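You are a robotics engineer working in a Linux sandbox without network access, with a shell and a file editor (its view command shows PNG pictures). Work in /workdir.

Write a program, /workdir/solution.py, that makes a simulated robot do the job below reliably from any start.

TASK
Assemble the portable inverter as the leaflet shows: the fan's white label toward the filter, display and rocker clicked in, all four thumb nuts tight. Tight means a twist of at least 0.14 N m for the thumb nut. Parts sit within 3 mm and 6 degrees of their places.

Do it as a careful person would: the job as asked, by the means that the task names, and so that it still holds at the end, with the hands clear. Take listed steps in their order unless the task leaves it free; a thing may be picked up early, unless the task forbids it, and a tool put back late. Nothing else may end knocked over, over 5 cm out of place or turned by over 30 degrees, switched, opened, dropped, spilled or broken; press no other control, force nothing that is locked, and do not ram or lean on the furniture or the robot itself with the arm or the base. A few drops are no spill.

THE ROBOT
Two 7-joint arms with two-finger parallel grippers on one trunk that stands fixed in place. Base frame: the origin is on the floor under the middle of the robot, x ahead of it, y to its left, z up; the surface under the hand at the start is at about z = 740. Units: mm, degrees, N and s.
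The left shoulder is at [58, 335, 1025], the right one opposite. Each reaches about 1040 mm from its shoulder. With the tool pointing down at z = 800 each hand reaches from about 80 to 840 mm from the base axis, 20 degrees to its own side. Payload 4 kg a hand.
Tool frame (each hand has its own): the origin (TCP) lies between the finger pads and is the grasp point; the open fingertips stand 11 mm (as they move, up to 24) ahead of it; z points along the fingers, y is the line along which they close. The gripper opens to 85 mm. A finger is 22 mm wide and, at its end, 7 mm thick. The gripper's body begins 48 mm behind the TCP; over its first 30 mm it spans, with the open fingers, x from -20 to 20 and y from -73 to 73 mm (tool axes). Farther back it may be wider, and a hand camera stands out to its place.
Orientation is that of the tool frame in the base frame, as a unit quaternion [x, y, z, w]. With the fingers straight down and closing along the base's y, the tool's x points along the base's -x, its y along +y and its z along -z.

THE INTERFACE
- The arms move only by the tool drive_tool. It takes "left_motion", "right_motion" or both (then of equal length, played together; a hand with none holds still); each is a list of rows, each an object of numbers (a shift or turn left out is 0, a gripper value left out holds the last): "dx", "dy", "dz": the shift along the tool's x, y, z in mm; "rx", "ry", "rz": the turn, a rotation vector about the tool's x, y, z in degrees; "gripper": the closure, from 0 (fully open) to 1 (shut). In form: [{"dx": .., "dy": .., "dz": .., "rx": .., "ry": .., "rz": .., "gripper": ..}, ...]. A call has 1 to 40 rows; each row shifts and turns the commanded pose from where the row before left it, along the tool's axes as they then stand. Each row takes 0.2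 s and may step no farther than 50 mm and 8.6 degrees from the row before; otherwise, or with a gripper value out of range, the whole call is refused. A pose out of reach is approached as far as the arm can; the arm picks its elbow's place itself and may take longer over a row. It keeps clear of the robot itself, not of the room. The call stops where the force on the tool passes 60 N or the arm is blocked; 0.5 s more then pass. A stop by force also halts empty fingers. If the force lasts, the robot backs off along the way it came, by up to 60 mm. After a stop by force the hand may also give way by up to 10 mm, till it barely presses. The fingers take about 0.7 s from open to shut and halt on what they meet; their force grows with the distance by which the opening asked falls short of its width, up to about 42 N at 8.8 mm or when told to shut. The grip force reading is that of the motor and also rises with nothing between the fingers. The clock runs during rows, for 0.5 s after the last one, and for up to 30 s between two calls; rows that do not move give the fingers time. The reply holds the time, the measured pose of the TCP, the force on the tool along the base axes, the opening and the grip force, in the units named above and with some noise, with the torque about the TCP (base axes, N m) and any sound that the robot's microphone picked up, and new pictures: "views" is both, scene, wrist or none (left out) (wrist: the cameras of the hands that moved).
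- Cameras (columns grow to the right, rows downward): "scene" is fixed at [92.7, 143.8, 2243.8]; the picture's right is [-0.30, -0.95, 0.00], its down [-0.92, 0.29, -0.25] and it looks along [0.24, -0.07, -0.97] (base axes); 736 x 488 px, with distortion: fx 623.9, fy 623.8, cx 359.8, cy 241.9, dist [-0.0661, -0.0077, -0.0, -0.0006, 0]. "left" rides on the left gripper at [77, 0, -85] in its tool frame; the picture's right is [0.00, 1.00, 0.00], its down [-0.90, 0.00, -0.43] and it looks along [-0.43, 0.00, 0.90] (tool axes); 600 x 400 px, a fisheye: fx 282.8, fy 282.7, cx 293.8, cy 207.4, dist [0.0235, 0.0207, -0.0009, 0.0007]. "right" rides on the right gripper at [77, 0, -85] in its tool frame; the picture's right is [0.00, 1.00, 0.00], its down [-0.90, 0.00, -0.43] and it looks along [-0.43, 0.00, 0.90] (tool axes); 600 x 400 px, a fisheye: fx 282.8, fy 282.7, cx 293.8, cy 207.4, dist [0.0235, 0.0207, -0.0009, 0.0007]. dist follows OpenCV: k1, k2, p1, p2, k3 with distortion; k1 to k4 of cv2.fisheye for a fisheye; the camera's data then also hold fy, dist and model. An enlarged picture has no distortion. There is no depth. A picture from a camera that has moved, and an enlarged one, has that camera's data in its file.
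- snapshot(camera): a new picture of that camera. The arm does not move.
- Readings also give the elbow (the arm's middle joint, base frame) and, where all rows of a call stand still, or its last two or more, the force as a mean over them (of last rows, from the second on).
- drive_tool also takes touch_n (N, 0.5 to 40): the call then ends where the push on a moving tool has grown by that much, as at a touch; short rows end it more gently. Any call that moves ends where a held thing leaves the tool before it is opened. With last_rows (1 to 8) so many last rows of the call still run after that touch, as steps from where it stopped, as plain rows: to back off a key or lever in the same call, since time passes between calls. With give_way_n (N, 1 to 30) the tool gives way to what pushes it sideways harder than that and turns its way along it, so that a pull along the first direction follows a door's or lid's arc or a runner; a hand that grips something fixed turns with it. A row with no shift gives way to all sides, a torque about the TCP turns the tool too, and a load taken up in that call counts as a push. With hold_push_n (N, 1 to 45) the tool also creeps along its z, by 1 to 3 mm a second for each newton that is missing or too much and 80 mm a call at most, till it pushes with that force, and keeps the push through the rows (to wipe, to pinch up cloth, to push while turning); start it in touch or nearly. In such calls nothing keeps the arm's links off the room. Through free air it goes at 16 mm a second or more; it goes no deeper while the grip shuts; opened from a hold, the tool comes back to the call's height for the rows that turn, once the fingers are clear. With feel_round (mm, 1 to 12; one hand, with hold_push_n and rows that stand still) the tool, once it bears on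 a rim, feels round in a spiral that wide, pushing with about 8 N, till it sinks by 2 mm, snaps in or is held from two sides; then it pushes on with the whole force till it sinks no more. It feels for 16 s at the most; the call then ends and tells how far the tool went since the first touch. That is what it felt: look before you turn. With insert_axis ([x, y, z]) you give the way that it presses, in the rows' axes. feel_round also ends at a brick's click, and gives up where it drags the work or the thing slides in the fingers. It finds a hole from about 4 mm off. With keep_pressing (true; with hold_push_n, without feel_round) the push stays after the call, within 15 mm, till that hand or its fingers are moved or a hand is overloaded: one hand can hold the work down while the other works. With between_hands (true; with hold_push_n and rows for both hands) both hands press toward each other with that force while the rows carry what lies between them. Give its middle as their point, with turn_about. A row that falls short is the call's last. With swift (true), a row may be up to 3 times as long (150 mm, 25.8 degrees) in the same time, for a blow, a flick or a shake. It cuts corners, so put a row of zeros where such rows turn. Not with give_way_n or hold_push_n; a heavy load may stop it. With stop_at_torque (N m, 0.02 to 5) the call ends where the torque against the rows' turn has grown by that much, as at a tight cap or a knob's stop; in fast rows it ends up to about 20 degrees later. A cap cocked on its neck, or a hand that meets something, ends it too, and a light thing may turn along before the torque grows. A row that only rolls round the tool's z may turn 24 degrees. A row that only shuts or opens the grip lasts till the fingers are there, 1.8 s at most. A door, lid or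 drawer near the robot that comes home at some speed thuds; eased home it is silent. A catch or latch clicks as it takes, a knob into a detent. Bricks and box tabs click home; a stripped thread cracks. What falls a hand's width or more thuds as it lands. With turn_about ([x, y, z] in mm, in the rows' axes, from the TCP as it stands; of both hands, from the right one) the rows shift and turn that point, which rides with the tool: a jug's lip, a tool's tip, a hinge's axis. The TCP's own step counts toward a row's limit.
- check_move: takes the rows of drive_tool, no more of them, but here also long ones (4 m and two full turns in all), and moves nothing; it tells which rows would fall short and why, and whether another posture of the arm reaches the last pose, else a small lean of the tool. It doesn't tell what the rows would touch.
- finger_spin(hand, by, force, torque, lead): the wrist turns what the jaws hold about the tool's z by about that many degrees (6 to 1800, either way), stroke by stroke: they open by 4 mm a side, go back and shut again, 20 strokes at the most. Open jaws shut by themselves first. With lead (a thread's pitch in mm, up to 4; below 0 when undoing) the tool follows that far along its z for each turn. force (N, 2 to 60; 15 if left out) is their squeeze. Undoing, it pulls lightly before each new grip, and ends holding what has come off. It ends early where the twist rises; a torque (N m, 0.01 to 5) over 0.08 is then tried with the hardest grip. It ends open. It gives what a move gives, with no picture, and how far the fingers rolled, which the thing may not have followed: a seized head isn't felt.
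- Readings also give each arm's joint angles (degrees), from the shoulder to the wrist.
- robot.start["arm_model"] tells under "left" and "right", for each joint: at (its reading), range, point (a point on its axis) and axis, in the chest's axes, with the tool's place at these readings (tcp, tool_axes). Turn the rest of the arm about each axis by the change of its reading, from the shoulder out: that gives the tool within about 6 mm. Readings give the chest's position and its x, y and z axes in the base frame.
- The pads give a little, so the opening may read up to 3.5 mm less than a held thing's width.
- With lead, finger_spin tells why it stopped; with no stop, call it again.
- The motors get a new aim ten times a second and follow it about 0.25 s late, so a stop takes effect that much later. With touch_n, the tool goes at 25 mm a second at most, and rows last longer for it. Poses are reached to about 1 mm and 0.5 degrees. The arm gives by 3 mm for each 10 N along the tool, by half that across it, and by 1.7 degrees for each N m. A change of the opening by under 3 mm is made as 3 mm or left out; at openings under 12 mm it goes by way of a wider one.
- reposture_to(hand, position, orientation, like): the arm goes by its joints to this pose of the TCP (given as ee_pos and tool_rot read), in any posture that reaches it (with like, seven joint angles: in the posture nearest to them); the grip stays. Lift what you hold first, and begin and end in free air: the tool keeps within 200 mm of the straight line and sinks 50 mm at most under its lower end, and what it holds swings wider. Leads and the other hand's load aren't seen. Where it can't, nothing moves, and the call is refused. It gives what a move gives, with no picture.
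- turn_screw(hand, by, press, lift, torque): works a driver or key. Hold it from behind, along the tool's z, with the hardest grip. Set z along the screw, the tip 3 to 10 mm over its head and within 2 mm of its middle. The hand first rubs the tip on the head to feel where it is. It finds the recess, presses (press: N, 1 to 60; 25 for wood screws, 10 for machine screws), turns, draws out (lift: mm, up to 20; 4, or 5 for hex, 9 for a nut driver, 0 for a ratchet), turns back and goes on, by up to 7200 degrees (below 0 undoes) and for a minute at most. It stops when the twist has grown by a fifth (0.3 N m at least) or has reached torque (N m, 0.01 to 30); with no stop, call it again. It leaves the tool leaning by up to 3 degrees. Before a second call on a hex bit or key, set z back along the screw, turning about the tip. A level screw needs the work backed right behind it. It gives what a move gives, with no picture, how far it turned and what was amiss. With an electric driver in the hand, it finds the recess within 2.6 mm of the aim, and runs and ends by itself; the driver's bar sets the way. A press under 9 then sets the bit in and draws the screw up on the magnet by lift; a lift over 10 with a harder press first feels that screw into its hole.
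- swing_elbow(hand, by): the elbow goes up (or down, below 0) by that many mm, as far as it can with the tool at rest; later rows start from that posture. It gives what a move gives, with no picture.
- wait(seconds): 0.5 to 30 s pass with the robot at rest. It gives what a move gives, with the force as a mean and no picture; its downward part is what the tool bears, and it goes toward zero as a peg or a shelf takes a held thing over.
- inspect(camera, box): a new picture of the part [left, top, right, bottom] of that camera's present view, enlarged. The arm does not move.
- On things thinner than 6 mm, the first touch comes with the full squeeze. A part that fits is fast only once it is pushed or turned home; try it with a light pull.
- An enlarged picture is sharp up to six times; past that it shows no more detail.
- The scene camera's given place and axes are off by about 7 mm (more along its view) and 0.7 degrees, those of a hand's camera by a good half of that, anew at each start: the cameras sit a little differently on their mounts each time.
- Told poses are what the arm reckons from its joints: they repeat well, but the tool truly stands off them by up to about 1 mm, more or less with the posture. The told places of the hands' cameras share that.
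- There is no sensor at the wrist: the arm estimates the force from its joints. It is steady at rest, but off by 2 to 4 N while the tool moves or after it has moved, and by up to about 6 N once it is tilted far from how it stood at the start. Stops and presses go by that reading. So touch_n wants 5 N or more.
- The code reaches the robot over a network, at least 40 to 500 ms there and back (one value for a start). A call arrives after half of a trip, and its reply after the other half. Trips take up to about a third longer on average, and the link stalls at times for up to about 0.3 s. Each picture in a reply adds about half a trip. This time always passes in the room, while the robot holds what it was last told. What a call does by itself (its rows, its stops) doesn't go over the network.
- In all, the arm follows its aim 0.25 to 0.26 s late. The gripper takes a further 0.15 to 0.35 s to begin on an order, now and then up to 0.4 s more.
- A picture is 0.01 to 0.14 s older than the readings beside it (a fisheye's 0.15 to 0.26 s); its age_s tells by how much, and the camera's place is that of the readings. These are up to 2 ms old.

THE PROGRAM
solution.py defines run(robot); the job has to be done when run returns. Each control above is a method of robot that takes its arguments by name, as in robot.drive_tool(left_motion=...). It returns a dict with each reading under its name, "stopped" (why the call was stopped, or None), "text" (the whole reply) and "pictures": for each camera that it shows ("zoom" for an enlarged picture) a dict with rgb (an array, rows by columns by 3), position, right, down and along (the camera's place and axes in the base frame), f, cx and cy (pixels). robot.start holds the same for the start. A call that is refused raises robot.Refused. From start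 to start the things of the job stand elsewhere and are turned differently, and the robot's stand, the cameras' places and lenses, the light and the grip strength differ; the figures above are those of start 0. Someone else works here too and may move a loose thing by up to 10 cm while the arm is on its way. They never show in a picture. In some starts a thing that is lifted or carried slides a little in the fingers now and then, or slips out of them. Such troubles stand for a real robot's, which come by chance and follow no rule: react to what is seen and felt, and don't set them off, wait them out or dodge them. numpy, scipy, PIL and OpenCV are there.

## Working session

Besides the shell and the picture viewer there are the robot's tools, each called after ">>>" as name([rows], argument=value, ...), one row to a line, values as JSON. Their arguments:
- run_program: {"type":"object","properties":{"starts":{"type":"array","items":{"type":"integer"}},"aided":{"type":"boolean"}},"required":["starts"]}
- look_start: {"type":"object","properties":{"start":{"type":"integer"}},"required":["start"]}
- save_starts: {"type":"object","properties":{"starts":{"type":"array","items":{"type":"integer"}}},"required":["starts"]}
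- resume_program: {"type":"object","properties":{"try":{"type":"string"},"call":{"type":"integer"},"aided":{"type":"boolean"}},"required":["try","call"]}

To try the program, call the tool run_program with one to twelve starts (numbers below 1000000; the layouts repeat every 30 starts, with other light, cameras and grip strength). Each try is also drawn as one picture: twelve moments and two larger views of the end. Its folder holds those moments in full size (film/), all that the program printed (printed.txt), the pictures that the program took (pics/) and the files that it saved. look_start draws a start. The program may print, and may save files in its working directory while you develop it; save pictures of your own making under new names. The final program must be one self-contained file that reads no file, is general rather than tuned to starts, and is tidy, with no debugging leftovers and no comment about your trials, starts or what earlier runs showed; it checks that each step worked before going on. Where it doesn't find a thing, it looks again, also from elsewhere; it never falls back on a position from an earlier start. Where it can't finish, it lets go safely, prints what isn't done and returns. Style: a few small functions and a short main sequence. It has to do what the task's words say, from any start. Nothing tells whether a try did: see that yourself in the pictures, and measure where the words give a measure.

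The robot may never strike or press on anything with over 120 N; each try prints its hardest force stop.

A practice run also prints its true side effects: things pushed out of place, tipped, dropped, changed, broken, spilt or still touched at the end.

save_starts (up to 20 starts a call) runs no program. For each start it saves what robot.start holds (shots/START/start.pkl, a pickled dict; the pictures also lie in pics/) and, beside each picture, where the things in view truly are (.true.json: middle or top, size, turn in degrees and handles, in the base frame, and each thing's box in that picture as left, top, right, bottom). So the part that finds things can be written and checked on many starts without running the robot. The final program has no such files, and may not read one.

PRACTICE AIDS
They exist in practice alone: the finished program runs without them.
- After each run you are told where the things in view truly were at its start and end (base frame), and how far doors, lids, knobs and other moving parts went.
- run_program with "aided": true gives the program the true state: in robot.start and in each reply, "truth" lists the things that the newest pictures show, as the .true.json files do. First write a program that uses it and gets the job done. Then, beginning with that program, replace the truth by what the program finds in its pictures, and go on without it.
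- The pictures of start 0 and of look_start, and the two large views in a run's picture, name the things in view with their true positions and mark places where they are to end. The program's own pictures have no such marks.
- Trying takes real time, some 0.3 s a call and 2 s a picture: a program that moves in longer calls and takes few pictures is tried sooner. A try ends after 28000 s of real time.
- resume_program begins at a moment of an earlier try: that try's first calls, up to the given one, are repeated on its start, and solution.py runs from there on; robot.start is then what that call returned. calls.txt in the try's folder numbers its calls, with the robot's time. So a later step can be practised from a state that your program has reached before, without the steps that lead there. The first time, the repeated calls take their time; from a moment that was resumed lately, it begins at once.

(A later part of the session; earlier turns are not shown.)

```bash
cd /workdir && cat src/f_bench.py
```

```text
# ---------------------------------------------------------------- the bench

CRUISE_Z = TABLE_Z + 140  # hands and loads travel above this
SEEN, LIKELY, SURE, PLAIN = 0.3, 0.42, 0.5, 0.6  # levels of support
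MIDDLE = (430, 0)  # where both arms reach well
LARGE = 90  # things over this radius may reach beyond the table that is in sight
SURVEY_OFFSETS = (0, 0), (30, -40), (-50, -25)
SURVEY_PLACES = {"right": [(400, -330), (520, -240), (400, -60)], "left": [(400, 430), (520, 260), (400, 110)]}
PLATE_SLOTS = [shift(55.1 * a, 0, 7) @ way for a in SIDES for way in HALF_TURN]
STAND_SLOTS = {"filter": [shift(z=7)], "outlet": PLATE_SLOTS, "louvre": PLATE_SLOTS}


@dataclass(eq=False)
class Thing:
    name: str
    shape: Shape
    pose: np.ndarray = None
    last: np.ndarray = None  # its pose before it was lost
    doubted: bool = False
    sought_at: tuple = ()  # places looked at since it was lost

    @property
    def centre(self):
        return apply(self.pose, self.shape.middle)

    def lose(self):
        self.pose, self.last, self.doubted, self.sought_at = None, self.pose, False, ()


class Bench:
    """The arms, and what is known of the things on the table and of the room round it."""

    def __init__(self, robot):
        self.clicks = []  # heard lately
        self.arms = [Arm(robot, "right", -1, self.clicks), Arm(robot, "left", 1, self.clicks)]
        shapes = [("chassis", chassis_shape()), ("cover", cover_shape()), ("board", board_shape()),
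                  ("stand", stand_shape()), ("filter", filter_shape()), ("outlet", outlet_shape()),
                  ("louvre", louvre_shape()), *[("rail", rail_shape())] * 2, ("fan", fan_shape()),
                  ("display", module_shape(22.85, 20, (18.07, 11.06), 19.2, "dull", "mint")),
                  ("rocker", module_shape(12.25, 9.3, (7.6, 11.95), 21.7, "shade", "red")),
                  *[("nut", nut_shape())] * 4]
        self.things = [Thing(name, shape) for name, shape in shapes]
        self.chassis, self.first_place = self.things[0], None
        self.table, self.room = Shape(), []
        self.table.solid((0, 1300), span(900), (0, TABLE_Z))
        self.open_table, self.inland = np.zeros((2, *GRID.shape[:2]), bool)
        self.wall_y = None
        self.missed = []  # poses of the tool at which a grip failed
        self.offsets = itertools.cycle(SURVEY_OFFSETS)

    def named(self, name):
        return [thing for thing in self.things if thing.name == name]

    def missing(self):
        return [thing for thing in self.things if thing.pose is None]

    def other(self, arm):
        return self.arms[arm is self.arms[0]]

    def holder(self, thing):
        return next((arm for arm in self.arms if arm.load is thing), None)

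    def pairs(self, *without):
        return [(thing.pose, thing.shape) for thing in self.things if thing.pose is not None and thing not in without]

    def gap_to_chassis(self, thing):
        chassis = self.chassis
        return math.inf if chassis.pose is None else gap(thing.pose, thing.shape, [(chassis.pose, chassis.shape)])

    def build_in(self, thing, place):
        """Makes a part one with the chassis; the cover's lines, colours and handle take over from what it hides."""
        self.things.remove(thing)
        inner, whole = self.chassis.shape, self.chassis.shape.joined(thing.shape, place)
        if thing.name == "cover":
            whole.marks = thing.shape.marks + np.pad(place[:3, 3], (0, 7))
            whole.colours = [""] * len(inner.colours) + thing.shape.colours
            whole.pinches = [replace(pinch, point=apply(place, pinch.point)) for pinch in thing.shape.pinches]
        self.chassis.shape = whole

    # ---- moving about

    def drawn_in(self, arm, pose, inward=0.0):
        """The pose drawn toward the arm's home, as far as asked or needed to reach it."""
        homeward = np.subtract((430, 230 * arm.sign), pose[:2, 3])
        poses = (shift(*homeward * share) @ pose for share in np.arange(inward, 1.01, 0.03))
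        return next((drawn for drawn in poses if arm.posture(drawn) is not None), pose)

    def raised(self, arm, pose, inward=0.0, level=CRUISE_Z):
        """The pose lifted till hand and load are over a level."""
        lowest = min(apply(body, shape.corners)[:, 2].min() for body, shape in arm.bodies(pose))
        return self.drawn_in(arm, shift(z=max(0.0, level - lowest)) @ pose, inward)

    def swings(self, arm, first, last):
        """Where a swing between two poses may start and end, direct ones first; higher up where it tips a load."""
        tips = arm.load and arccos(first[2, :3] @ last[2, :3]) > 25
        detours = sorted(itertools.product((0, 0.25, 0.6, 1), repeat=2), key=sum)
        for level, inwards in itertools.product((CRUISE_Z + 70, CRUISE_Z) if tips else (CRUISE_Z,), detours):
            start, end = self.raised(arm, first, inwards[0], level), self.raised(arm, last, inwards[1], level)
            if level == CRUISE_Z or arm.strain(first, start) + arm.strain(end, last) < math.inf:
                yield start, end

    def swing_gap(self, arm, start, end):
        """The least clearance on the way between two poses."""
        first, last = arm.posture(start), arm.posture(end)
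        if last is None:
            return -math.inf
        obstacles = self.pairs(arm.load) + self.room + self.other(arm).bodies()
        return min(gap(*body, obstacles, 20) for joints in np.linspace(arm.joints if first is None else first, last, 16)
                   for body in arm.bodies(arm.pose_at(joints)))

    def travel(self, arm, pose):
        """Takes the hand to cruising height over a pose, by the most direct way that is clear."""
        def go_straight(stop):
            if apart(stop, arm.aim)[0] > 3:
                arm.move_to(stop)

        first, last, ways = self.raised(arm, arm.aim), self.raised(arm, pose), []
        for start, end in self.swings(arm, first, last):
            ways.append((self.swing_gap(arm, start, end), start, end))
            if ways[-1][0] > 15:
                break
        clearance, start, end = max(ways, key=lambda way: way[0])
        if clearance < 0:
            raise Trouble(f"the {arm.side} arm has no clear way")
        go_straight(first)
        go_straight(start)
        if max(apart(end, arm.aim)) > 1:
            arm.swing_to(end)
        go_straight(last)

    def park(self, arm):
        if apart(arm.aim, arm.parking)[0] > 3:
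            self.travel(arm, arm.parking)
        if not arm.load:
            arm.open_to(85)

    def choose_parking(self, arm):
        """A place at the arm's own side, from where its camera watches the chassis."""
        x, y, z = self.chassis.centre
        place = max(x - 230, 330), max(y + 390 * arm.sign, self.wall_y + 140), z + 330
        sight = self.chassis.centre - place
        arm.parking = arm.camera_at(place, heading(sight), arccos(-unit(sight)[2]))

    def overlook(self, arm, point, earlier):
        """Takes the hand to where its camera looks down on a point, from another side than the earlier views."""
        def effort(pose):
            joints, eye = arm.posture(pose), (pose @ arm.mount)[:3, 3]
            if joints is None or gap(pose, hand_shape(85), self.room + self.other(arm).bodies()) < 10:
                return math.inf
            blocked = any(hidden(point[None], eye, *pair, 5)[0] for pair in self.pairs())
            spreads = [arccos(unit((eye - point)[:2]) @ unit((view.eye - point)[:2])) for view in earlier]
            sameness = 100 - min([100, *spreads])
            return np.abs(joints - arm.joints).max() + 2 * arccos(-pose[2, 2]) + 250 * blocked + 4 * sameness

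        poses = [arm.camera_at(point + (turn(z=yaw) @ turn(y=-slant))[:3, 2] * 300, yaw, slant)
                 for yaw in range(0, 360, 20) for slant in (25, 40)]
        self.travel(arm, min(poses, key=effort))

    # ---- looking

    def sweep_poses(self, arm, offset):
        askew = math.copysign(26, arm.joints[6] * arm.sign)  # the wrist can't point the camera at the shoulder
        ahead = 0 if self.chassis.pose is None else np.clip(self.chassis.centre[0] - 570, 0, 90)
        places = np.add(SURVEY_PLACES[arm.side], (offset[0] + ahead, offset[1] * arm.sign))
        return [arm.camera_at((*place, 1190), heading(place - arm.shoulder[:2]) + askew, 20) for place in places]

    def sweep(self, arm, offset):
        """Wide views of the arm's half of the table."""
        views = []
        for pose in self.sweep_poses(arm, offset):
            self.travel(arm, pose)
            views.append(arm.inspect(WIDE_BOX))
            if arm.load:
                views[-1].block(*arm.bodies()[1])
        if arm.table_tint is None:
            arm.table_tint = table_tint(views)
        for view in views:
            view.table_tint = arm.table_tint
        return views

    def close_views(self, arm, point, sides, *radii):
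        """For each radius, views of a point from so many sides."""
        series = [[] for _ in radii]
        for _ in range(sides):
            self.overlook(arm, point, series[0])
            for views, radius in zip(series, radii):
                views.append(arm.view(point, radius))
        return series

    def calibrate(self, arm, views):
        """Finds the camera's true place on the hand, and corrects the views for it."""
        chassis = self.chassis
        guess = self.search(chassis, Survey(views), LIKELY).pose if chassis.pose is None else chassis.pose
        if guess is None:
            raise Trouble("the chassis is not in sight")
        close, = self.close_views(arm, apply(guess, chassis.shape.middle), 2, 160)
        chassis.pose = None
        pads = [arm.inspect(box, with_fingers=True) for box in PAD_BOXES]
        arm.mount_error, chassis.pose = mount_error(pads, arm.pose, close, chassis.shape, guess), guess
        for view in views:
            view.pose = view.pose @ arm.mount_error

    def spans(self, thing, pose, mm):
        """How far to look for a thing; one that stands or lies square stays so."""
        shape, size = thing.shape, np.ptp(thing.shape.corners, 0)
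        if (pose[2, 2] if shape.rocks else np.abs(pose[2, :3]).max()) > 1 - 1e-9:
            return flat(mm, min(15, 40 * mm / shape.radius))
        return mm, mm, mm, *np.minimum(30, 130 * mm / np.sqrt(size @ size - size ** 2))

    def check(self, thing, views, pose, mm):
        if thing.shape.round and self.chassis.pose is not None:  # so that some grips lie level, and along the chassis
            level = self.chassis.pose[:3, 0] if abs(pose[2, 2]) > 0.9 else np.cross(pose[:3, 2], (0, 0, 1))
            pose = pose @ turn(z=heading(level @ pose[:3, :3]))
        found = recognise(views, thing.shape, pose, self.spans(thing, pose, mm), self.pairs(thing))
        if thing is self.chassis and self.first_place is not None and apart(found.pose, self.first_place)[1] > 90:
            found.pose = found.pose @ turn(z=180)  # its ends look much alike under the cover
        lost, middle = thing.pose is None and thing.last is not None, apply(found.pose, [thing.shape.middle])
        strayed = lost and math.dist(found.pose[:2, 3], thing.last[:2, 3]) > 250
        offshore = thing.shape.radius < LARGE and at_cells(self.inland, middle)[0] < 0.5
        return Fit(found.pose, found.support * (0.75 if strayed else 1) * (0.7 if offshore else 1))

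    def search(self, thing, survey, least, ways=None):
        """Looks for a thing in the stand, then lying on the table in so many of its ways."""
        taken, shape = footprint(self.pairs(thing)), thing.shape
        self.map_table(survey)
        bays = 51 if thing.last is None else 9  # where things not yet found cut into the table's edge
        barred = ~ndimage.grey_closing(np.pad(self.inland, 30), bays)[30:-30, 30:-30] & (shape.radius < LARGE)
        stand, best = self.named("stand")[0], Fit(None, least)
        slots = [stand.pose @ slot for slot in STAND_SLOTS.get(thing.name, []) if stand.pose is not None]
        for guesses in [slots, *(survey.guesses(shape, rest, taken, barred) for rest in shape.rests[:ways])]:
            for guess in guesses:
                found = self.check(thing, survey.views, guess, 2 if guesses is slots else max(8, shape.radius / 5))
                if guesses is slots or gap(found.pose, shape, self.pairs(thing)) > -4:
                    best = max(best, found)
                if best.support > PLAIN:
                    break
            if best.support > SURE:
                break
        return best

    def map_table(self, survey):
        """Adds to the open table the cells seen bare or under things, and to the inland all that they enclose."""
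        lying, bare = self.pairs(*(arm.load for arm in self.arms)), survey.bare > 0.5
        self.open_table |= ndimage.binary_opening(bare, iterations=3) | footprint(lying, 12)
        shore = ndimage.binary_propagation(self.open_table, mask=bare)
        shore[np.argmax(shore.mean(1) > 0.3)] = shore.any(0)  # parts may lie over the front edge
        self.inland |= ndimage.binary_fill_holes(shore)

    def map_room(self, survey):
        """Takes all beyond the open table for the leaning leaflet, and its right edge for a wall."""
        self.map_table(survey)
        table, ys, wall, beyond = self.open_table, GRID[0, :, 1], Shape(), Shape()
        edge = np.where(table, GRID[..., 0], 0).max(0) * (table.sum(0) > 30)
        self.wall_y, leaning = ys[np.flatnonzero(edge)[0]], shift(z=TABLE_Z) @ turn(y=28)
        wall.solid((0, 1300), (-900, self.wall_y + 5), (0, 2000))
        for i in range(0, len(ys), 10):
            x, y, z = apply(inverse(leaning), (edge[i:i + 10].min() - 3, ys[i], TABLE_Z))
            beyond.solid((x, x + 1300), (y, y + 10 * CELL), (z, z + 310))
        self.room = [(np.eye(4), wall), (leaning, beyond)]

    def restfulness(self, pose, shape):
        """From 0 to 1, how well a shape at this pose would rest on the table or on other things."""
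        corners = apply(pose, shape.corners)
        inland = at_cells(self.inland, corners) > 0.5
        over_table, over_things = corners[inland, 2].min(initial=math.inf) - TABLE_Z, gap(pose, shape, self.pairs())
        sunk = max((-over_table - 1 - shape.radius / 50) / 10, (-over_things - 2) / 30)
        floating = (min(over_table, over_things) - 3) / 10
        return max(0.0, 1 - max(0.0, sunk, floating))

    def landings(self, thing):
        """Poses in which a lost thing would come down on others, straight below first, then to either side."""
        below = [*self.pairs(), (np.eye(4), self.table)]
        for aside in (0, 20, -20, 40, -40) if thing.last is not None else ():
            pose = shift(*aside * turn(z=heading(thing.last[:, 0]))[:2, 1]) @ thing.last
            while gap(shift(z=-3) @ pose, thing.shape, below) > -2.5 and pose[2, 3] > TABLE_Z:
                pose = shift(z=-2) @ pose
            yield pose

    def search_fallen(self, thing, views, guesses, around, reach):
        """Looks in close views round a place for a thing that lies anyhow, also on others."""
        def in_view(pose):
            return math.dist(apply(pose, shape.middle)[:2], around[:2]) < reach

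        def check(pose, mm, doubt=0.06):
            found = self.check(thing, views, pose, mm)
            return Fit(found.pose, found.support * self.restfulness(found.pose, shape) * in_view(found.pose) - doubt)

        shape, lying = thing.shape, self.search(thing, Survey(views), SEEN).pose
        landings = list(filter(in_view, self.landings(thing)))
        fits = [check(guess, 12, 0) for guess in (*guesses, *landings[:1], lying) if guess is not None]
        if max(fits, default=Fit(None, 0.0)).support < 0.7:
            oddities = Oddities(views, shape, self.pairs(), self.inland)
            askew = [check(guess, 12) for guess in landings]
            for _, spot in oddities.spots(1, around, reach):
                fits.append(check(shape.lying(shape.rests[0], *spot[:2]), 6, 0))
                askew += [check(guess, 6) for guess in oddities.poses(spot)]
            askew += [check(found.pose, 14) for found in sorted(askew)[-4:]]
            askew += [check(guess, 8) for found in sorted(askew)[-1:] for guess in shape.alike(found.pose)]
            fits += askew + [check(found.pose, 4) for found in sorted(askew)[-2:]]
        return max(fits, default=Fit(None, 0.0))

    def best_hint(self, thing, views, guess):
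        """Where to look next for a missing thing: where it was, where it seems to be, or where something looks odd."""
        oddities = Oddities(views, thing.shape, self.pairs(), self.inland)
        if thing.last is None:
            hints = [*oddities.spots(12, MIDDLE, 2000)]
        else:
            was = np.minimum(apply(thing.last, thing.shape.middle), (np.inf, np.inf, TABLE_Z + 40))
            hints = [(PLAIN, was), *oddities.spots(12, was, 300)]
        if guess.pose is not None:
            hints.append((guess.support, apply(guess.pose, thing.shape.middle)))
        worths = [worth * 0.25 ** sum(math.dist(spot, other) < 30 for other in thing.sought_at)
                  for worth, spot in hints]
        return hints[np.argmax(worths)][1] if hints else None

    def hunt(self, thing, views):
        """Looks from three sides wherever there is a hint of a missing thing; returns its pose or None."""
        best, radius = Fit(None, LIKELY), thing.shape.radius
        for _ in range(4):
            guess = self.search(thing, Survey(views), SEEN)
            spot = self.best_hint(thing, views, guess)
            if spot is None:
                break
            arm = self.arms[int(spot[1] > 0)]
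            thing.sought_at += spot,
            with contextlib.suppress(Trouble):
                wide, sharp = self.close_views(arm, spot, 3, 190, 1.5 * radius + 40)
                views[6:] = views[6:][-12:] + wide  # the first sweeps and the newest views are kept
                guesses = guess.pose, best.pose
                best = max(best, self.search_fallen(thing, sharp, guesses, spot, radius / 2 + 35))
            self.park(arm)
            if best.support > SURE:
                break
        return best.pose

    def identify(self, views):
        """Finds the plain cases first, then the rest with a closer look."""
        survey = Survey(views)
        self.map_table(survey)
        for thing in self.things:
            if thing.pose is None and thing.last is None:
                thing.pose = self.search(thing, survey, SURE, ways=1).pose
            elif thing.pose is not None and not self.holder(thing):
                found = self.check(thing, views, thing.pose, 12)
                if found.support > SURE and not thing.doubted:
                    thing.pose = found.pose
                else:
                    thing.lose()
        self.map_room(survey)
        for thing in self.missing():
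            thing.pose = self.hunt(thing, views)
        self.map_room(survey)

    def survey(self):
        """Finds all things anew; for those that are missing it looks again from elsewhere."""
        views = []
        for arm in self.arms:
            arm.parking = self.sweep_poses(arm, (0, 0))[0]
            self.park(arm)
        for offset in itertools.islice(self.offsets, 2):
            for arm in reversed(self.arms):
                swept = self.sweep(arm, offset)
                if not arm.mount_error[:3, 3].any():
                    self.calibrate(arm, swept)
                self.park(arm)
                views += swept
            self.identify(views)
            if not self.missing():
                break
        if self.chassis.pose is None:
            raise Trouble("the chassis is not in sight")
        if self.first_place is None:
            self.first_place = self.chassis.pose
        for arm in self.arms:
            self.choose_parking(arm)

    def refit(self, thing, views, *spans, pivot=None):
        """Measures a thing that should be about where it was, within the first spans that do."""
        shape, others, best = thing.shape, self.pairs(thing), Fit(None, LIKELY)
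        twins = shape.twins if abs(thing.pose[2, 0]) < 0.7 else []  # a face that looks up may gleam like a label
        for some in spans:
            for guess in (thing.pose, *(thing.pose @ twin for twin in twins)):
                found = fit(views, shape, guess, some, others, pivot)
                support = found.support * likeness(views, shape, found.pose, others) ** 0.5
                best = max(best, Fit(found.pose, support - 0.1 * (guess is not thing.pose)))
            if best.support > PLAIN:
                break
        if best.pose is None:
            raise Trouble(f"the {thing.name} is not where it should be")
        thing.pose = best.pose
```

```bash
cd /workdir && cat src/e_arm.py; cat dev/slip.py; cat dev/fast.py; cat dev/ed.py
```

```text
# ---------------------------------------------------------------- the arms

UPPER_ARM, FOREARM, WRIST_TO_TCP = 421.0, 314.5, 309.5
DOWN = turn(y=180)
GIVE = 0.3  # mm that an arm yields for each newton
LOST = "left the tool"
WIDE_BOX = [124, 0, 464, 340]
PAD_BOXES = [[115, 225, 255, 365], [335, 225, 475, 365]]


def rows_between(start, end, step):
    distance, angle = apart(start, end)
    count = max(1, math.ceil(distance / step), math.ceil(angle / min(6, step)))
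    spin = rotation_of(inverse(start) @ end) / count
    shifts = [(end - start)[:3, 3] @ (start @ turn(*spin * i))[:3, :3] / count for i in range(count)]
    return [dict(zip(("dx", "dy", "dz", "rx", "ry", "rz"), map(float, (*part, *spin)))) for part in shifts]


class Arm:
    def __init__(self, robot, side, sign, clicks):
        self.robot, self.side, self.clicks = robot, side, clicks
        self.sign, self.signs = sign, np.array([-sign, 1, sign, 1, sign, 1, sign])
        self.shoulder = np.array([60.0, 330 * sign, 1025])
        self.load = self.grip = self.hold = None  # the thing in the hand, and its pose there
        self.read(robot.start)
        self.aim = self.parking = self.pose
        self.lens = robot.start["pictures"][side]
        self.mount = inverse(self.pose) @ camera_pose(self.lens)
        self.mount_error, self.table_tint = np.eye(4), None

    def read(self, reply):
        self.pose = shift(*reply[f"{self.side}_ee_pos"])
        self.pose[:3, :3] = Rotation.from_quat(reply[f"{self.side}_tool_rot"]).as_matrix()
        self.opening = min(85.0, max(0.0, reply[f"{self.side}_opening"]))
        self.joints = np.array(reply[f"{self.side}_joint angles"])
        if self.load:
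            self.load.pose = self.pose @ self.hold

    def call(self, control, **arguments):
        reply = getattr(self.robot, control)(**arguments)
        self.read(reply)
        self.clicks += [sound for sound in ("snap", "click") if sound in str(reply.get("heard"))]
        if reply["stopped"] or control in ("reposture_to", "finger_spin"):
            self.aim = self.pose
        if self.load and (LOST in (reply["stopped"] or "") or self.opening < 0.5):
            thing, self.load = self.load, None
            thing.lose()
            raise Trouble(f"the {thing.name} slipped from the fingers")
        return reply

    def posture(self, pose):
        """Joint angles for a pose with the elbow straight over the arm's line, or None."""
        reach = apply(pose, (0, 0, -WRIST_TO_TCP)) - self.shoulder
        length = math.hypot(*reach)
        if not 300 < length < 729 or reach[0] < 130:
            return None
        swing = heading(reach)
        off_line = arccos((UPPER_ARM ** 2 + length ** 2 - FOREARM ** 2) / (2 * UPPER_ARM * length))
        lift = arccos(reach[2] / length) - off_line
        elbow = arccos((length ** 2 - UPPER_ARM ** 2 - FOREARM ** 2) / (2 * UPPER_ARM * FOREARM))
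        hand = turn(y=-lift - elbow) @ turn(z=-swing) @ pose
        for way in SIDES:
            twist, bend = heading(way * hand[:, 2]), way * arccos(hand[2, 2])
            roll = -heading(way * hand[2])
            if abs(twist) < 135 and abs(bend) < 112 and abs(roll) < 168:
                return self.signs * (swing, lift, 0, elbow, twist, bend, roll)
        return None

    def pose_at(self, joints):
        pose = shift(*self.shoulder)
        lengths = 0, 0, UPPER_ARM, FOREARM, 0, 0, WRIST_TO_TCP
        for axis, angle, length in zip("zyzyzyz", self.signs * joints, lengths):
            pose = pose @ turn(**{axis: angle}) @ shift(z=length)
        return pose @ turn(z=180)

    def strain(self, *poses):
        """A cost that grows near the joints' limits; inf if the wrist would have to flip between the poses."""
        postures = [self.posture(pose) for pose in poses]
        if any(joints is None for joints in postures) or np.ptp(postures, 0).max() > 70:
            return math.inf
        _, _, _, elbow, twist, bend, roll = np.abs(postures).T
        excesses = [35 - elbow, elbow - 115, (twist - 70) / 3, 25 - bend, bend - 100, (roll - 140) / 2]
        return np.maximum(0, excesses).sum(0).max() / 6

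    def bodies(self, pose=None):
        """The hand and its load as (pose, shape) pairs."""
        pose = self.pose if pose is None else pose
        return [(pose, hand_shape(round(self.opening)))] + ([(pose @ self.hold, self.load.shape)] if self.load else [])

    def drive(self, rows, **options):
        return self.call("drive_tool", **{f"{self.side}_motion": rows}, **options)

    def feel_to(self, pose, step=3.0, touch=8.0):
        """Goes straight to a pose; tells why it stopped short, if it did."""
        rows = rows_between(self.aim, pose, step)
        for first in range(0, len(rows), 40):
            stopped = self.drive(rows[first:first + 40], **({"touch_n": touch} if touch else {}))["stopped"]
            if stopped:
                return stopped
        self.aim = pose
        return None

    def move_to(self, pose, step=25.0):
        """Goes straight to a pose in free air, making up for what a push before took from the way."""
        for _ in range(3):
            stopped = self.feel_to(pose, step, touch=None)
            if stopped and LOST not in stopped:
                raise Trouble(f"the {self.side} arm was {stopped}")
            if apart(self.pose, pose)[0] < 3:
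                return
            self.aim = self.pose
        raise Trouble(f"the {self.side} arm falls short")

    def push_down(self, force, **options):
        reply = self.drive([{}] * 8, hold_push_n=force, insert_axis=(-self.aim[2, :3]).tolist(), **options)
        self.aim = self.pose if reply["stopped"] else shift(z=-GIVE * force) @ self.pose

    def swing_to(self, pose, halvings=2):
        """Goes to a pose by the joints; where the robot finds no way, in two halves, and a short stretch straight."""
        joints, orientation = self.posture(pose), Rotation.from_matrix(pose[:3, :3]).as_quat()
        if joints is None:
            raise Trouble(f"the {self.side} arm falls short")
        try:
            stopped = self.call("reposture_to", hand=self.side, position=pose[:3, 3].tolist(),
                                orientation=orientation.tolist(), like=joints.tolist())["stopped"]
        except self.robot.Refused:
            if halvings:
                self.swing_to(self.pose_at((self.joints + joints) / 2 * (1, 1, 0, 1, 1, 1, 1)), halvings - 1)
                self.swing_to(pose, halvings - 1)
            else:
                self.move_to(pose)
            return
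        if stopped:
            raise Trouble(f"the {self.side} arm was stopped: {stopped}")
        self.aim = pose

    def open_to(self, opening):
        if abs(min(opening, 85) - self.opening) > 1.5:
            self.drive([{"gripper": float(np.clip(1 - opening / 85, 0, 1))}])

    def inspect(self, box, with_fingers=False):
        self.call("wait", seconds=0.5)
        picture = self.robot.inspect(camera=self.side, box=box)["pictures"]["zoom"]
        view = View(picture, camera_pose(picture) @ self.mount_error, self.table_tint)
        if not with_fingers:
            view.block(self.pose, finger_shape(round(self.opening)))
        return view

    def view(self, point, radius):
        """An enlarged picture of what lies round a point."""
        local = apply(inverse(self.pose @ self.mount @ self.mount_error), point)
        angle = math.atan2(math.hypot(*local[:2]), local[2])
        centre = (self.lens["cx"], self.lens["cy"]) + self.lens["f"] * angle * unit(local[:2])
        half = int(np.clip(self.lens["f"] * math.atan(radius / math.hypot(*local)), 45, 170))
        column, row = np.clip(centre, half, np.subtract((600, 400), half)).astype(int).tolist()
        view = self.inspect([column - half, row - half, column + half, row + half])
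        view.shade = 0.5 * (math.hypot(*local) < 200)
        return view

    def camera_at(self, place, yaw, slant):
        """The pose that puts the camera at a place, looking that far off straight down."""
        pitch = arccos(self.mount[2, 2]) - slant
        return shift(*place) @ turn(z=yaw) @ DOWN @ turn(y=pitch) @ shift(*-self.mount[:3, 3])



# practice only: lets parts fall over their place
Dev.rng=None; Dev.left={}
SLIPS=dict(rail=2,fan=1,filter=1)
LAST=4
@wrap(None,'line_up')
def _(old,b,arm,seat,place):
    if Dev.rng is None: Dev.rng=np.random.default_rng(int(abs(arm.robot.start['left_ee_pos'][0]*10+arm.robot.start['right_ee_pos'][2]*1000)))
    i=[s is seat for s in SEATS].index(True); thing=arm.load
    if Dev.left.setdefault(i,SLIPS.get(seat.name,0))<=0: return old(b,arm,seat,place)
    Dev.left[i]-=1; measure_load(b,arm,[arm.view(thing.centre,thing.shape.radius+30)])
    top=CLEAR_Z-place[2,3]; h=Dev.rng.uniform(seat.entry+4,top+45); off=Dev.rng.normal(size=3)*(h>top)*(12,18,6)
    pose=b.chassis.pose@shift(*off[:2])@place@turn(z=off[2])@inverse(arm.hold)
    arm.move_to(shift(z=max(h,top))@pose,12); arm.feel_to(shift(z=h)@pose,5)
    print('DROP',thing.name,round(h),thing.centre); arm.load=None; thing.lose(); pickle.dump(thing.last,open(f'last_{Dev.n}.pkl','wb')); arm.open_to(arm.opening+7)
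    raise Trouble(f'the {thing.name} was let fall')
@wrap(None,'persist')
def _(old,b,step,tries=7):
    Dev.k+=1
    return old(b,step,tries) and Dev.k<LAST
@wrap(Bench,'hunt')
def _(old,b,thing,views):
    p=old(b,thing,views)
    if p is None and thing.last is not None: raise RuntimeError('not found')
    return p

# nuts are only started
def screw_down(arm,h):
    arm.load=None; arm.call("finger_spin", hand=arm.side, by=170, lead=0.8, torque=TWIST)
@wrap(None,'seat_error')
def _(old,b,arm,thing,place):
    e=old(b,arm,thing,place); return (e[0],e[1]-5*(thing.name=='nut'))
def sub(f,*pairs):
    import glob
    f=f if '/' in f else glob.glob('/workdir/src/'+f+'*')[0]; s=open(f).read()
    for a,b in zip(pairs[::2],pairs[1::2]):
        assert a in s,(f,a); s=s.replace(a,b)
    open(f,'w').write(s)
def cut(f,a,b,new):
    import glob
    f=f if '/' in f else glob.glob('/workdir/src/'+f+'*')[0]; s=open(f).read()
    i=s.index(a); j=s.index(b,i+1) if b else len(s); open(f,'w').write(s[:i]+new+s[j:])
```

```bash
cd /workdir && cat src/b_models.py; grep -n "def gap" -A22 src/a_geometry.py
```

```text
# ---------------------------------------------------------------- the parts and the hand

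STUD_X, STUD_Y = 119.38, 49.66
FLOOR_Z = 5.7  # top of the chassis' base plate
HALF_TURN = [np.eye(4), turn(z=180)]
QUARTER_TURNS = [shift(z=30) @ turn(x=angle) @ shift(z=-30) for angle in (0, 90, 180, 270)]  # of the fan and the filter


@dataclass
class Pinch:
    """Pads close along an axis on a point, and their tips pass that point by the depth."""
    point: tuple
    axis: int
    width: float
    depth: float
    cost: float = 0.0


def stud_shape():
    """What shows of a stud above the cover."""
    shape = Shape(0.3)
    shape.rod((0, 0, 1), (0, 0, 6), 2.47)
    shape.ring((0, 0, 8), 1.4)
    return shape


def chassis_shape():
    shape = Shape(3)
    shape.box(span(131), span(55.76), (2.44, FLOOR_Z), "pale")
    shape.solid(span(128), span(53), (0, 2.44))
    for a, b in itertools.product(SIDES, SIDES):
        post = a * 112.34, a * 126.44
        shape.box(post, (b * 45.16, b * 53.17), (FLOOR_Z, 80))
        shape.solid(post, (b * 46, b * 52.46), (80, 82))
        shape.frame(post, (b * 46, b * 52.46), 82)
        for outer, inner, top in ((114.33, 117.85, 116.45), (124.43, 120.93, 122.32)):
            shape.solid((a * outer, a * inner), (b * 40.62, b * 45.16), (FLOOR_Z, 82))
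            shape.frame((a * outer, a * top), (b * 40.62, b * 45.16), 82)
            shape.frame(a * outer, b * 40.62, (FLOOR_Z, 76))
        shape.rod((a * STUD_X, b * STUD_Y, 82), (a * STUD_X, b * STUD_Y, 91), 2.47)
        shape.ring((a * STUD_X, b * STUD_Y, 92), 1.4)
        shape.pinches.append(Pinch((a * STUD_X, b * 49, 74), 0, 14.1, 10))
        peg = a * 60.19 - 8.03, b * 36.62
        shape.rod((*peg, FLOOR_Z), (*peg, 10.6), 2.47)
        shape.ring((*peg, 12.63), 1.21)
    shape.frame((83.51, 117.15), span(32.85), (FLOOR_Z, 19.7))
    shape.frame((85.82, 106.84), span(30.61), FLOOR_Z)
    shape.frame((85.05, 107.49), span(31.3), 19.7)
    for xs in ((83.51, 85.4), (107.2, 109.6), (115.3, 117.15)):
        shape.solid(xs, span(32.85), (FLOOR_Z, 19.7), "dark")
    for b in SIDES:
        shape.solid((83.51, 117.15), (b * 31, b * 32.85), (FLOOR_Z, 19.7), "dark")
    return shape


def rail_shape():
    shape = Shape(1.5, "pale")
    shape.solid(span(88.2), span(8.1), (0, 7.78))
    for x, y, top in ((84.6, 2.56, 13), (86.41, 4.49, 17.75)):
        shape.solid(span(88.2), (y, 8.1), (0, top))
        for a in SIDES:
            shape.solid((a * x, a * 88.2), span(8.1), (0, top))
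    for y, z in ((-8.1, 0), (8.1, 0), (8.1, 17.75), (4.49, 17.75), (2.56, 7.78), (-8.1, 7.78)):
        shape.frame(span(84.6), y, z)
    for a in SIDES:
        shape.outline([(a * 88.2, y, z) for y, z in ((-8.1, 0), (8.1, 0), (8.1, 17.75), (-8.1, 17.75))])
        shape.line((a * 86.41, -8.1, 17.75), (a * 86.41, 4.49, 17.75), normal=(0, 0, 1))
        for z in (0, 7.78):
            shape.frame(span(2.83, a * 60.17), span(2.83, -2.53), z)
    shape.pinches = [Pinch((x, 0, 6), 1, 16.2, 4, abs(x) / 8) for x in (0, 25, -25, 50, -50)]
    for x in (0, 50, -50):
        shape.pinches += [Pinch((x, -3, 3.89), 2, 7.78, 4, abs(x) / 8), Pinch((x, 3, 8.9), 2, 17.75, 4, 6 + abs(x) / 8)]
    shape.rests += [turn(x=-90), turn(x=90), turn(x=180)]
    return shape


def fan_shape():
    shape = Shape(2.5, "dark")
    corner = [(30, 20.1), (28.1, 27.6), (27.6, 28.1), (20.1, 30)]
    for x in (10, 6.46, -6.46, -10):
        shape.outline([apply(way, (x, y, 30 + z)) for way in QUARTER_TURNS for y, z in corner])
    for a, (y, z) in itertools.product(SIDES, corner[::3] + corner[1:2]):
        shape.solid((a * 6.46, a * 10), span(y), span(z, 30))
    shape.solid(span(9), span(27), span(27, 30))
    shape.solid((9, 10.4), span(7), span(7, 30), "label")
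    shape.solid((-9, -10.1), span(7), span(7, 30), "black")
    shape.ring((10.5, 0, 30), 10.6, 0)
    for a, b in itertools.product(SIDES, SIDES):
        shape.ring((-10, 25 * a, 30 + 25 * b), 1.74, 0)
    shape.pinches = [Pinch((0, 0, 52), 0, 20, 8), Pinch((-1, 0, 42), 1, 60, 8, 2)]
    shape.rests += [turn(y=90), turn(y=-90)]
    shape.symmetries, shape.twins = QUARTER_TURNS, [turn(z=180)]
    return shape


def filter_shape():
    shape = Shape(2, "mesh")
    shape.box(span(1.9), span(30), (0, 60))
    for a in SIDES:
        shape.frame(a * 1.9, span(26), span(26, 30))
        for bar in (-9, 9):
            shape.frame(a * 1.9, span(0.9, bar), span(26, 30))
            shape.frame(a * 1.9, span(26), span(0.9, 30 + bar))
    shape.pinches = [Pinch((0, 0, 56), 0, 3.8, 3), Pinch((0, 0, 25), 1, 60, 1, 10), Pinch((0, 0, 12), 1, 60, 1, 14)]
    shape.symmetries = [way @ other for way in HALF_TURN for other in QUARTER_TURNS]
    shape.rests = [turn(y=90)]
    return shape


def board_shape():
    shape = Shape(2)
    shape.box(span(84), span(41), (2.53, 4.13), "green")
    shape.solid(span(78), span(30), (0, 2.53))
    shape.box((0.58, 44.48), (-4.07, 10.05), (12, 47.8), "yellow")
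    shape.solid((6, 39), (-11, 17), (4, 38))
    shape.box((-10.93, 55.04), (-41.04, -19.26), (28.1, 48), "pale")
    shape.solid((-10.93, 55.04), (-24, -19.26), (4, 28.1))
    shape.box((-78.74, -54.29), (-14.35, -4.68), (5, 25.2), "red")
    shape.solid((-80, -60), (-3, 31), (4, 39))
    for x, y, top, radius in ((-4, 31.06, 39.1, 6.8), (65.7, 17.5, 30, 5.9), (67.2, 0, 30, 5.9)):
        shape.ring((x, y, top), radius)
        shape.rod((x, y, 5), (x, y, top), radius + 1)
    shape.pinches = [Pinch((14, -15.5, 44), 1, 51.1, 4.5)]
    return shape


def plate_shape():
    shape = Shape(1.5, "dark")
    shape.box(span(1.25), span(44.6), (0, 75.8))
    shape.rocks = True
    for y in (0, 22, -22):
        shape.pinches += [Pinch((0, y, 69), 0, 2.5, 7, abs(y) / 4), Pinch((0, y, 37.9), 2, 75.8, 4, 1 + abs(y) / 20)]
    shape.pinches += [Pinch((0, b * 38, 34), 0, 2.5, 6, 1) for b in SIDES] + [Pinch((0, 0, 6), 0, 2.5, 6, 1)]
    return shape


def outlet_shape():
    shape = plate_shape()
    shape.box((-4.9, -1.25), span(22.9), (14, 58.4), "label")
    shape.box((1.25, 10.6), span(18.44), (19.2, 55.3))
    for y, z in ((0, 44.7), (9.55, 32.6), (-9.55, 32.6)):
        shape.ring((-4.9, y, z), 2.6, 0)
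    shape.rests = [turn(y=90), turn(y=-90)]
    return shape


def louvre_shape():
    shape = plate_shape()
    for b, colour in ((1, "dark"), (-1, "red")):
        shape.rod((1.25, b * 22.08, 62.3), (19.3, b * 22.08, 62.3), 7.08, colour)
        shape.ring((19.36, b * 22.08, 62.3), 5.6, 0)
    shape.spacing = 12
    for a, slit in itertools.product(SIDES, range(8)):
        shape.frame(a * 1.25, span(28), span(1.24, 8.39 + 5.42 * slit))
    shape.pinches += [Pinch((12.5, 0, 62.3), 1, 58.3, 7)] + [Pinch((0, b * 37, 67), 0, 2.5, 7, 8) for b in SIDES]
    shape.pinches += [Pinch((12.5, b * 22.08, 62.3), axis, 14.1, 7, 3) for b in SIDES for axis in (1, 2)]
    shape.rests = [turn(y=-90), turn(y=74)]
    return shape


def cover_shape():
    shape = Shape(1.5, "blue")
    for xs, ys in (((-131.3, -100.58), span(14)), ((-59.93, 70.41), span(14)), ((90, 131.3), span(14)),
                   (span(131.3), (13.31, 55.9)), (span(131.3), (-13.31, -55.9))):
        shape.solid(xs, ys, (75.44, 77.44))
    shape.frame(span(131.3), span(55.9), 77.44)
    shape.frame((-100.58, -59.93), span(13.31), 77.44)
    shape.frame((70.41, 90), span(13.31), 77.44)
    for b in SIDES:
        shape.box(span(131.3), (b * 53.93, b * 55.9), (0, 77.4))
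        shape.box((b * 36.9, b * 47.5), span(6.8), (77.44, 98), "dark")
        for a in SIDES:
            shape.frame(span(3.13, a * 119.33), span(3.13, b * 49.63), 77.44)
    shape.box(span(47.7), span(7.8), (98, 108), "dark")
    shape.pinches = [Pinch((0, 0, 103), 1, 15.6, 11)]
    return shape


def module_shape(bezel, body, face, top, bezel_colour, colour):
    """The display or the rocker: a body under a bezel, with a coloured face."""
    shape = Shape(0.7, bezel_colour)
    shape.box(span(bezel), span(15.9), (11.2, 18.95))
    shape.box(span(body), span(13), (2, 11.2), "shade")
    shape.solid(span(body - 1), span(12), (0, 2))
    shape.solid(span(face[0]), span(face[1]), (18, top), colour)
    shape.frame(span(face[0]), span(face[1]), (19.1, top) if top > 20 else top)
    shape.pinches = [Pinch((0, 0, 15), 1, 31.8, 2.3), Pinch((0, 0, 15), 0, 2 * bezel, 2.3),
                     Pinch((0, 0, top / 2), 2, top, 5, 10)]
    shape.symmetries = HALF_TURN
    shape.rests += [turn(x=180), turn(x=90), turn(y=90)]
    shape.rocks = True
    return shape


def nut_shape():
    shape = Shape(0.4, "pale")
    for x, y in ((10.3, 4), (7.8, 7.8), (4, 10.3)):
        shape.solid(span(x), span(y), (3, 12.9))
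    shape.solid(span(5), span(5), (0, 3))
    shape.solid(span(1.3), span(1.3), (0, 13), "shade")
    for z, radius in ((13, 10.25), (13, 2.82), (0, 6.05), (0, 3.48)):
        shape.ring((0, 0, z), radius)
    shape.line((0, 0, 4), (0, 0, 11), 11.06)
    shape.line((0, 0, 4), (0, 0, 11), -11.06)
    shape.pinches = [Pinch((0, 0, 7), 1, 22, 4), Pinch((0, 0, 6.5), 2, 13, 5, 10)]
    shape.symmetries = [turn(z=yaw) for yaw in range(0, 360, 30)]
    shape.rests += [turn(x=90), turn(x=180)]
    shape.twins, shape.round = [shift(z=13) @ turn(x=180)], True
    return shape


def stand_shape():
    shape = Shape(4)
    shape.box(span(80.1), span(55.9), (0, 7), "grey")
    for a, b in itertools.product(SIDES, SIDES):
        shape.box(span(7, a * 55.1), (b * 46, b * 53.1), (7, 37))
        for c in SIDES:
            shape.solid((a * 55.1 + c * 1.6, a * 55.1 + c * 5), (b * 40.56, b * 46), (7, 37))
    shape.box(span(5.38), span(33.8), (7, 20.9))
    return shape


def tip_z(opening):
    """How far the fingertips stand ahead of the TCP."""
    return math.sqrt(57.5 ** 2 - (opening / 2 - 5.6) ** 2) - 33.2


@functools.cache
def finger_shape(opening):
    shape, inner, tip = Shape(0.5), opening / 2, tip_z(opening)
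    for b in SIDES:
        shape.solid(span(11), (b * inner, b * (inner + 7.2)), (tip - 37.5, tip))
        shape.solid(span(7.5), (b * inner, b * (inner + 14)), (tip - 38, tip - 6))
        shape.solid(span(20), (b * inner, b * (inner + 33)), (tip - 58, tip - 37))
    shape.solid(span(20), span(max(50, inner + 31)), (-95, tip - 58))
    shape.solid(span(20), span(69), (-100, -52))
    return shape


@functools.cache
def hand_shape(opening):
    """Fingers, body, cameras and wrist, the latter with some room around them."""
    shape = copy.copy(finger_shape(opening))
    shape.solid(span(41), span(41), (-150, -58))
    shape.solid((-57, 70), span(20), (-120, -74))
    shape.solid((60, 106), span(21), (-116, -70))
    shape.solid((-48, 87), span(52), (-200, -130))
    shape.solid(span(50), span(50), (-360, -150))
    return shape


def pad_shape():
    """The lines that a hand's camera sees on its own open fingers."""
    shape = Shape(1.5)
    for b in SIDES:
        shape.solid(span(11), (b * 42.75, b * 49.4), (-26.45, 5))
        shape.frame(-11, b * 42.75, (-18, 5))
        for y in (42.75, 44.35, 49.4):
            shape.frame(11, b * y, (-26.45, 5))
    shape.spacing = 0.3
    for b in SIDES:
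        shape.frame(11, (b * 44.35, b * 49.4), -26.45)
        shape.frame(10, (b * 43.25, b * 48.9), 9.1)
    return shape


176:def gap(pose, shape, others, enough=40.0):
177-    """The least clearance, up to enough, between a shape and other (pose, shape) pairs."""
178-    least, back = enough, inverse(pose)
179-    for other_pose, other in others:
180-        relative = back @ other_pose
181-        if math.dist(apply(relative, other.middle), shape.middle) - shape.radius - other.radius > least:
182-            continue
183-        turned = relative[:3, :3].T
184-        axes = np.vstack([np.eye(3), turned, np.cross(np.eye(3)[:, None], turned).reshape(9, 3)])
185-        axes = unit(axes[np.abs(axes).max(1) > 1e-3]).T
186-        between = np.abs((shape.boxes.mean(1) @ axes)[:, None] - apply(relative, other.boxes.mean(1)) @ axes)
187-        widths = (np.ptp(shape.boxes, 1) @ np.abs(axes))[:, None] + np.ptp(other.boxes, 1) @ np.abs(turned @ axes)
188-        least = min(least, (between - widths / 2).max(2).min())
189-    return least
190-
191-
```

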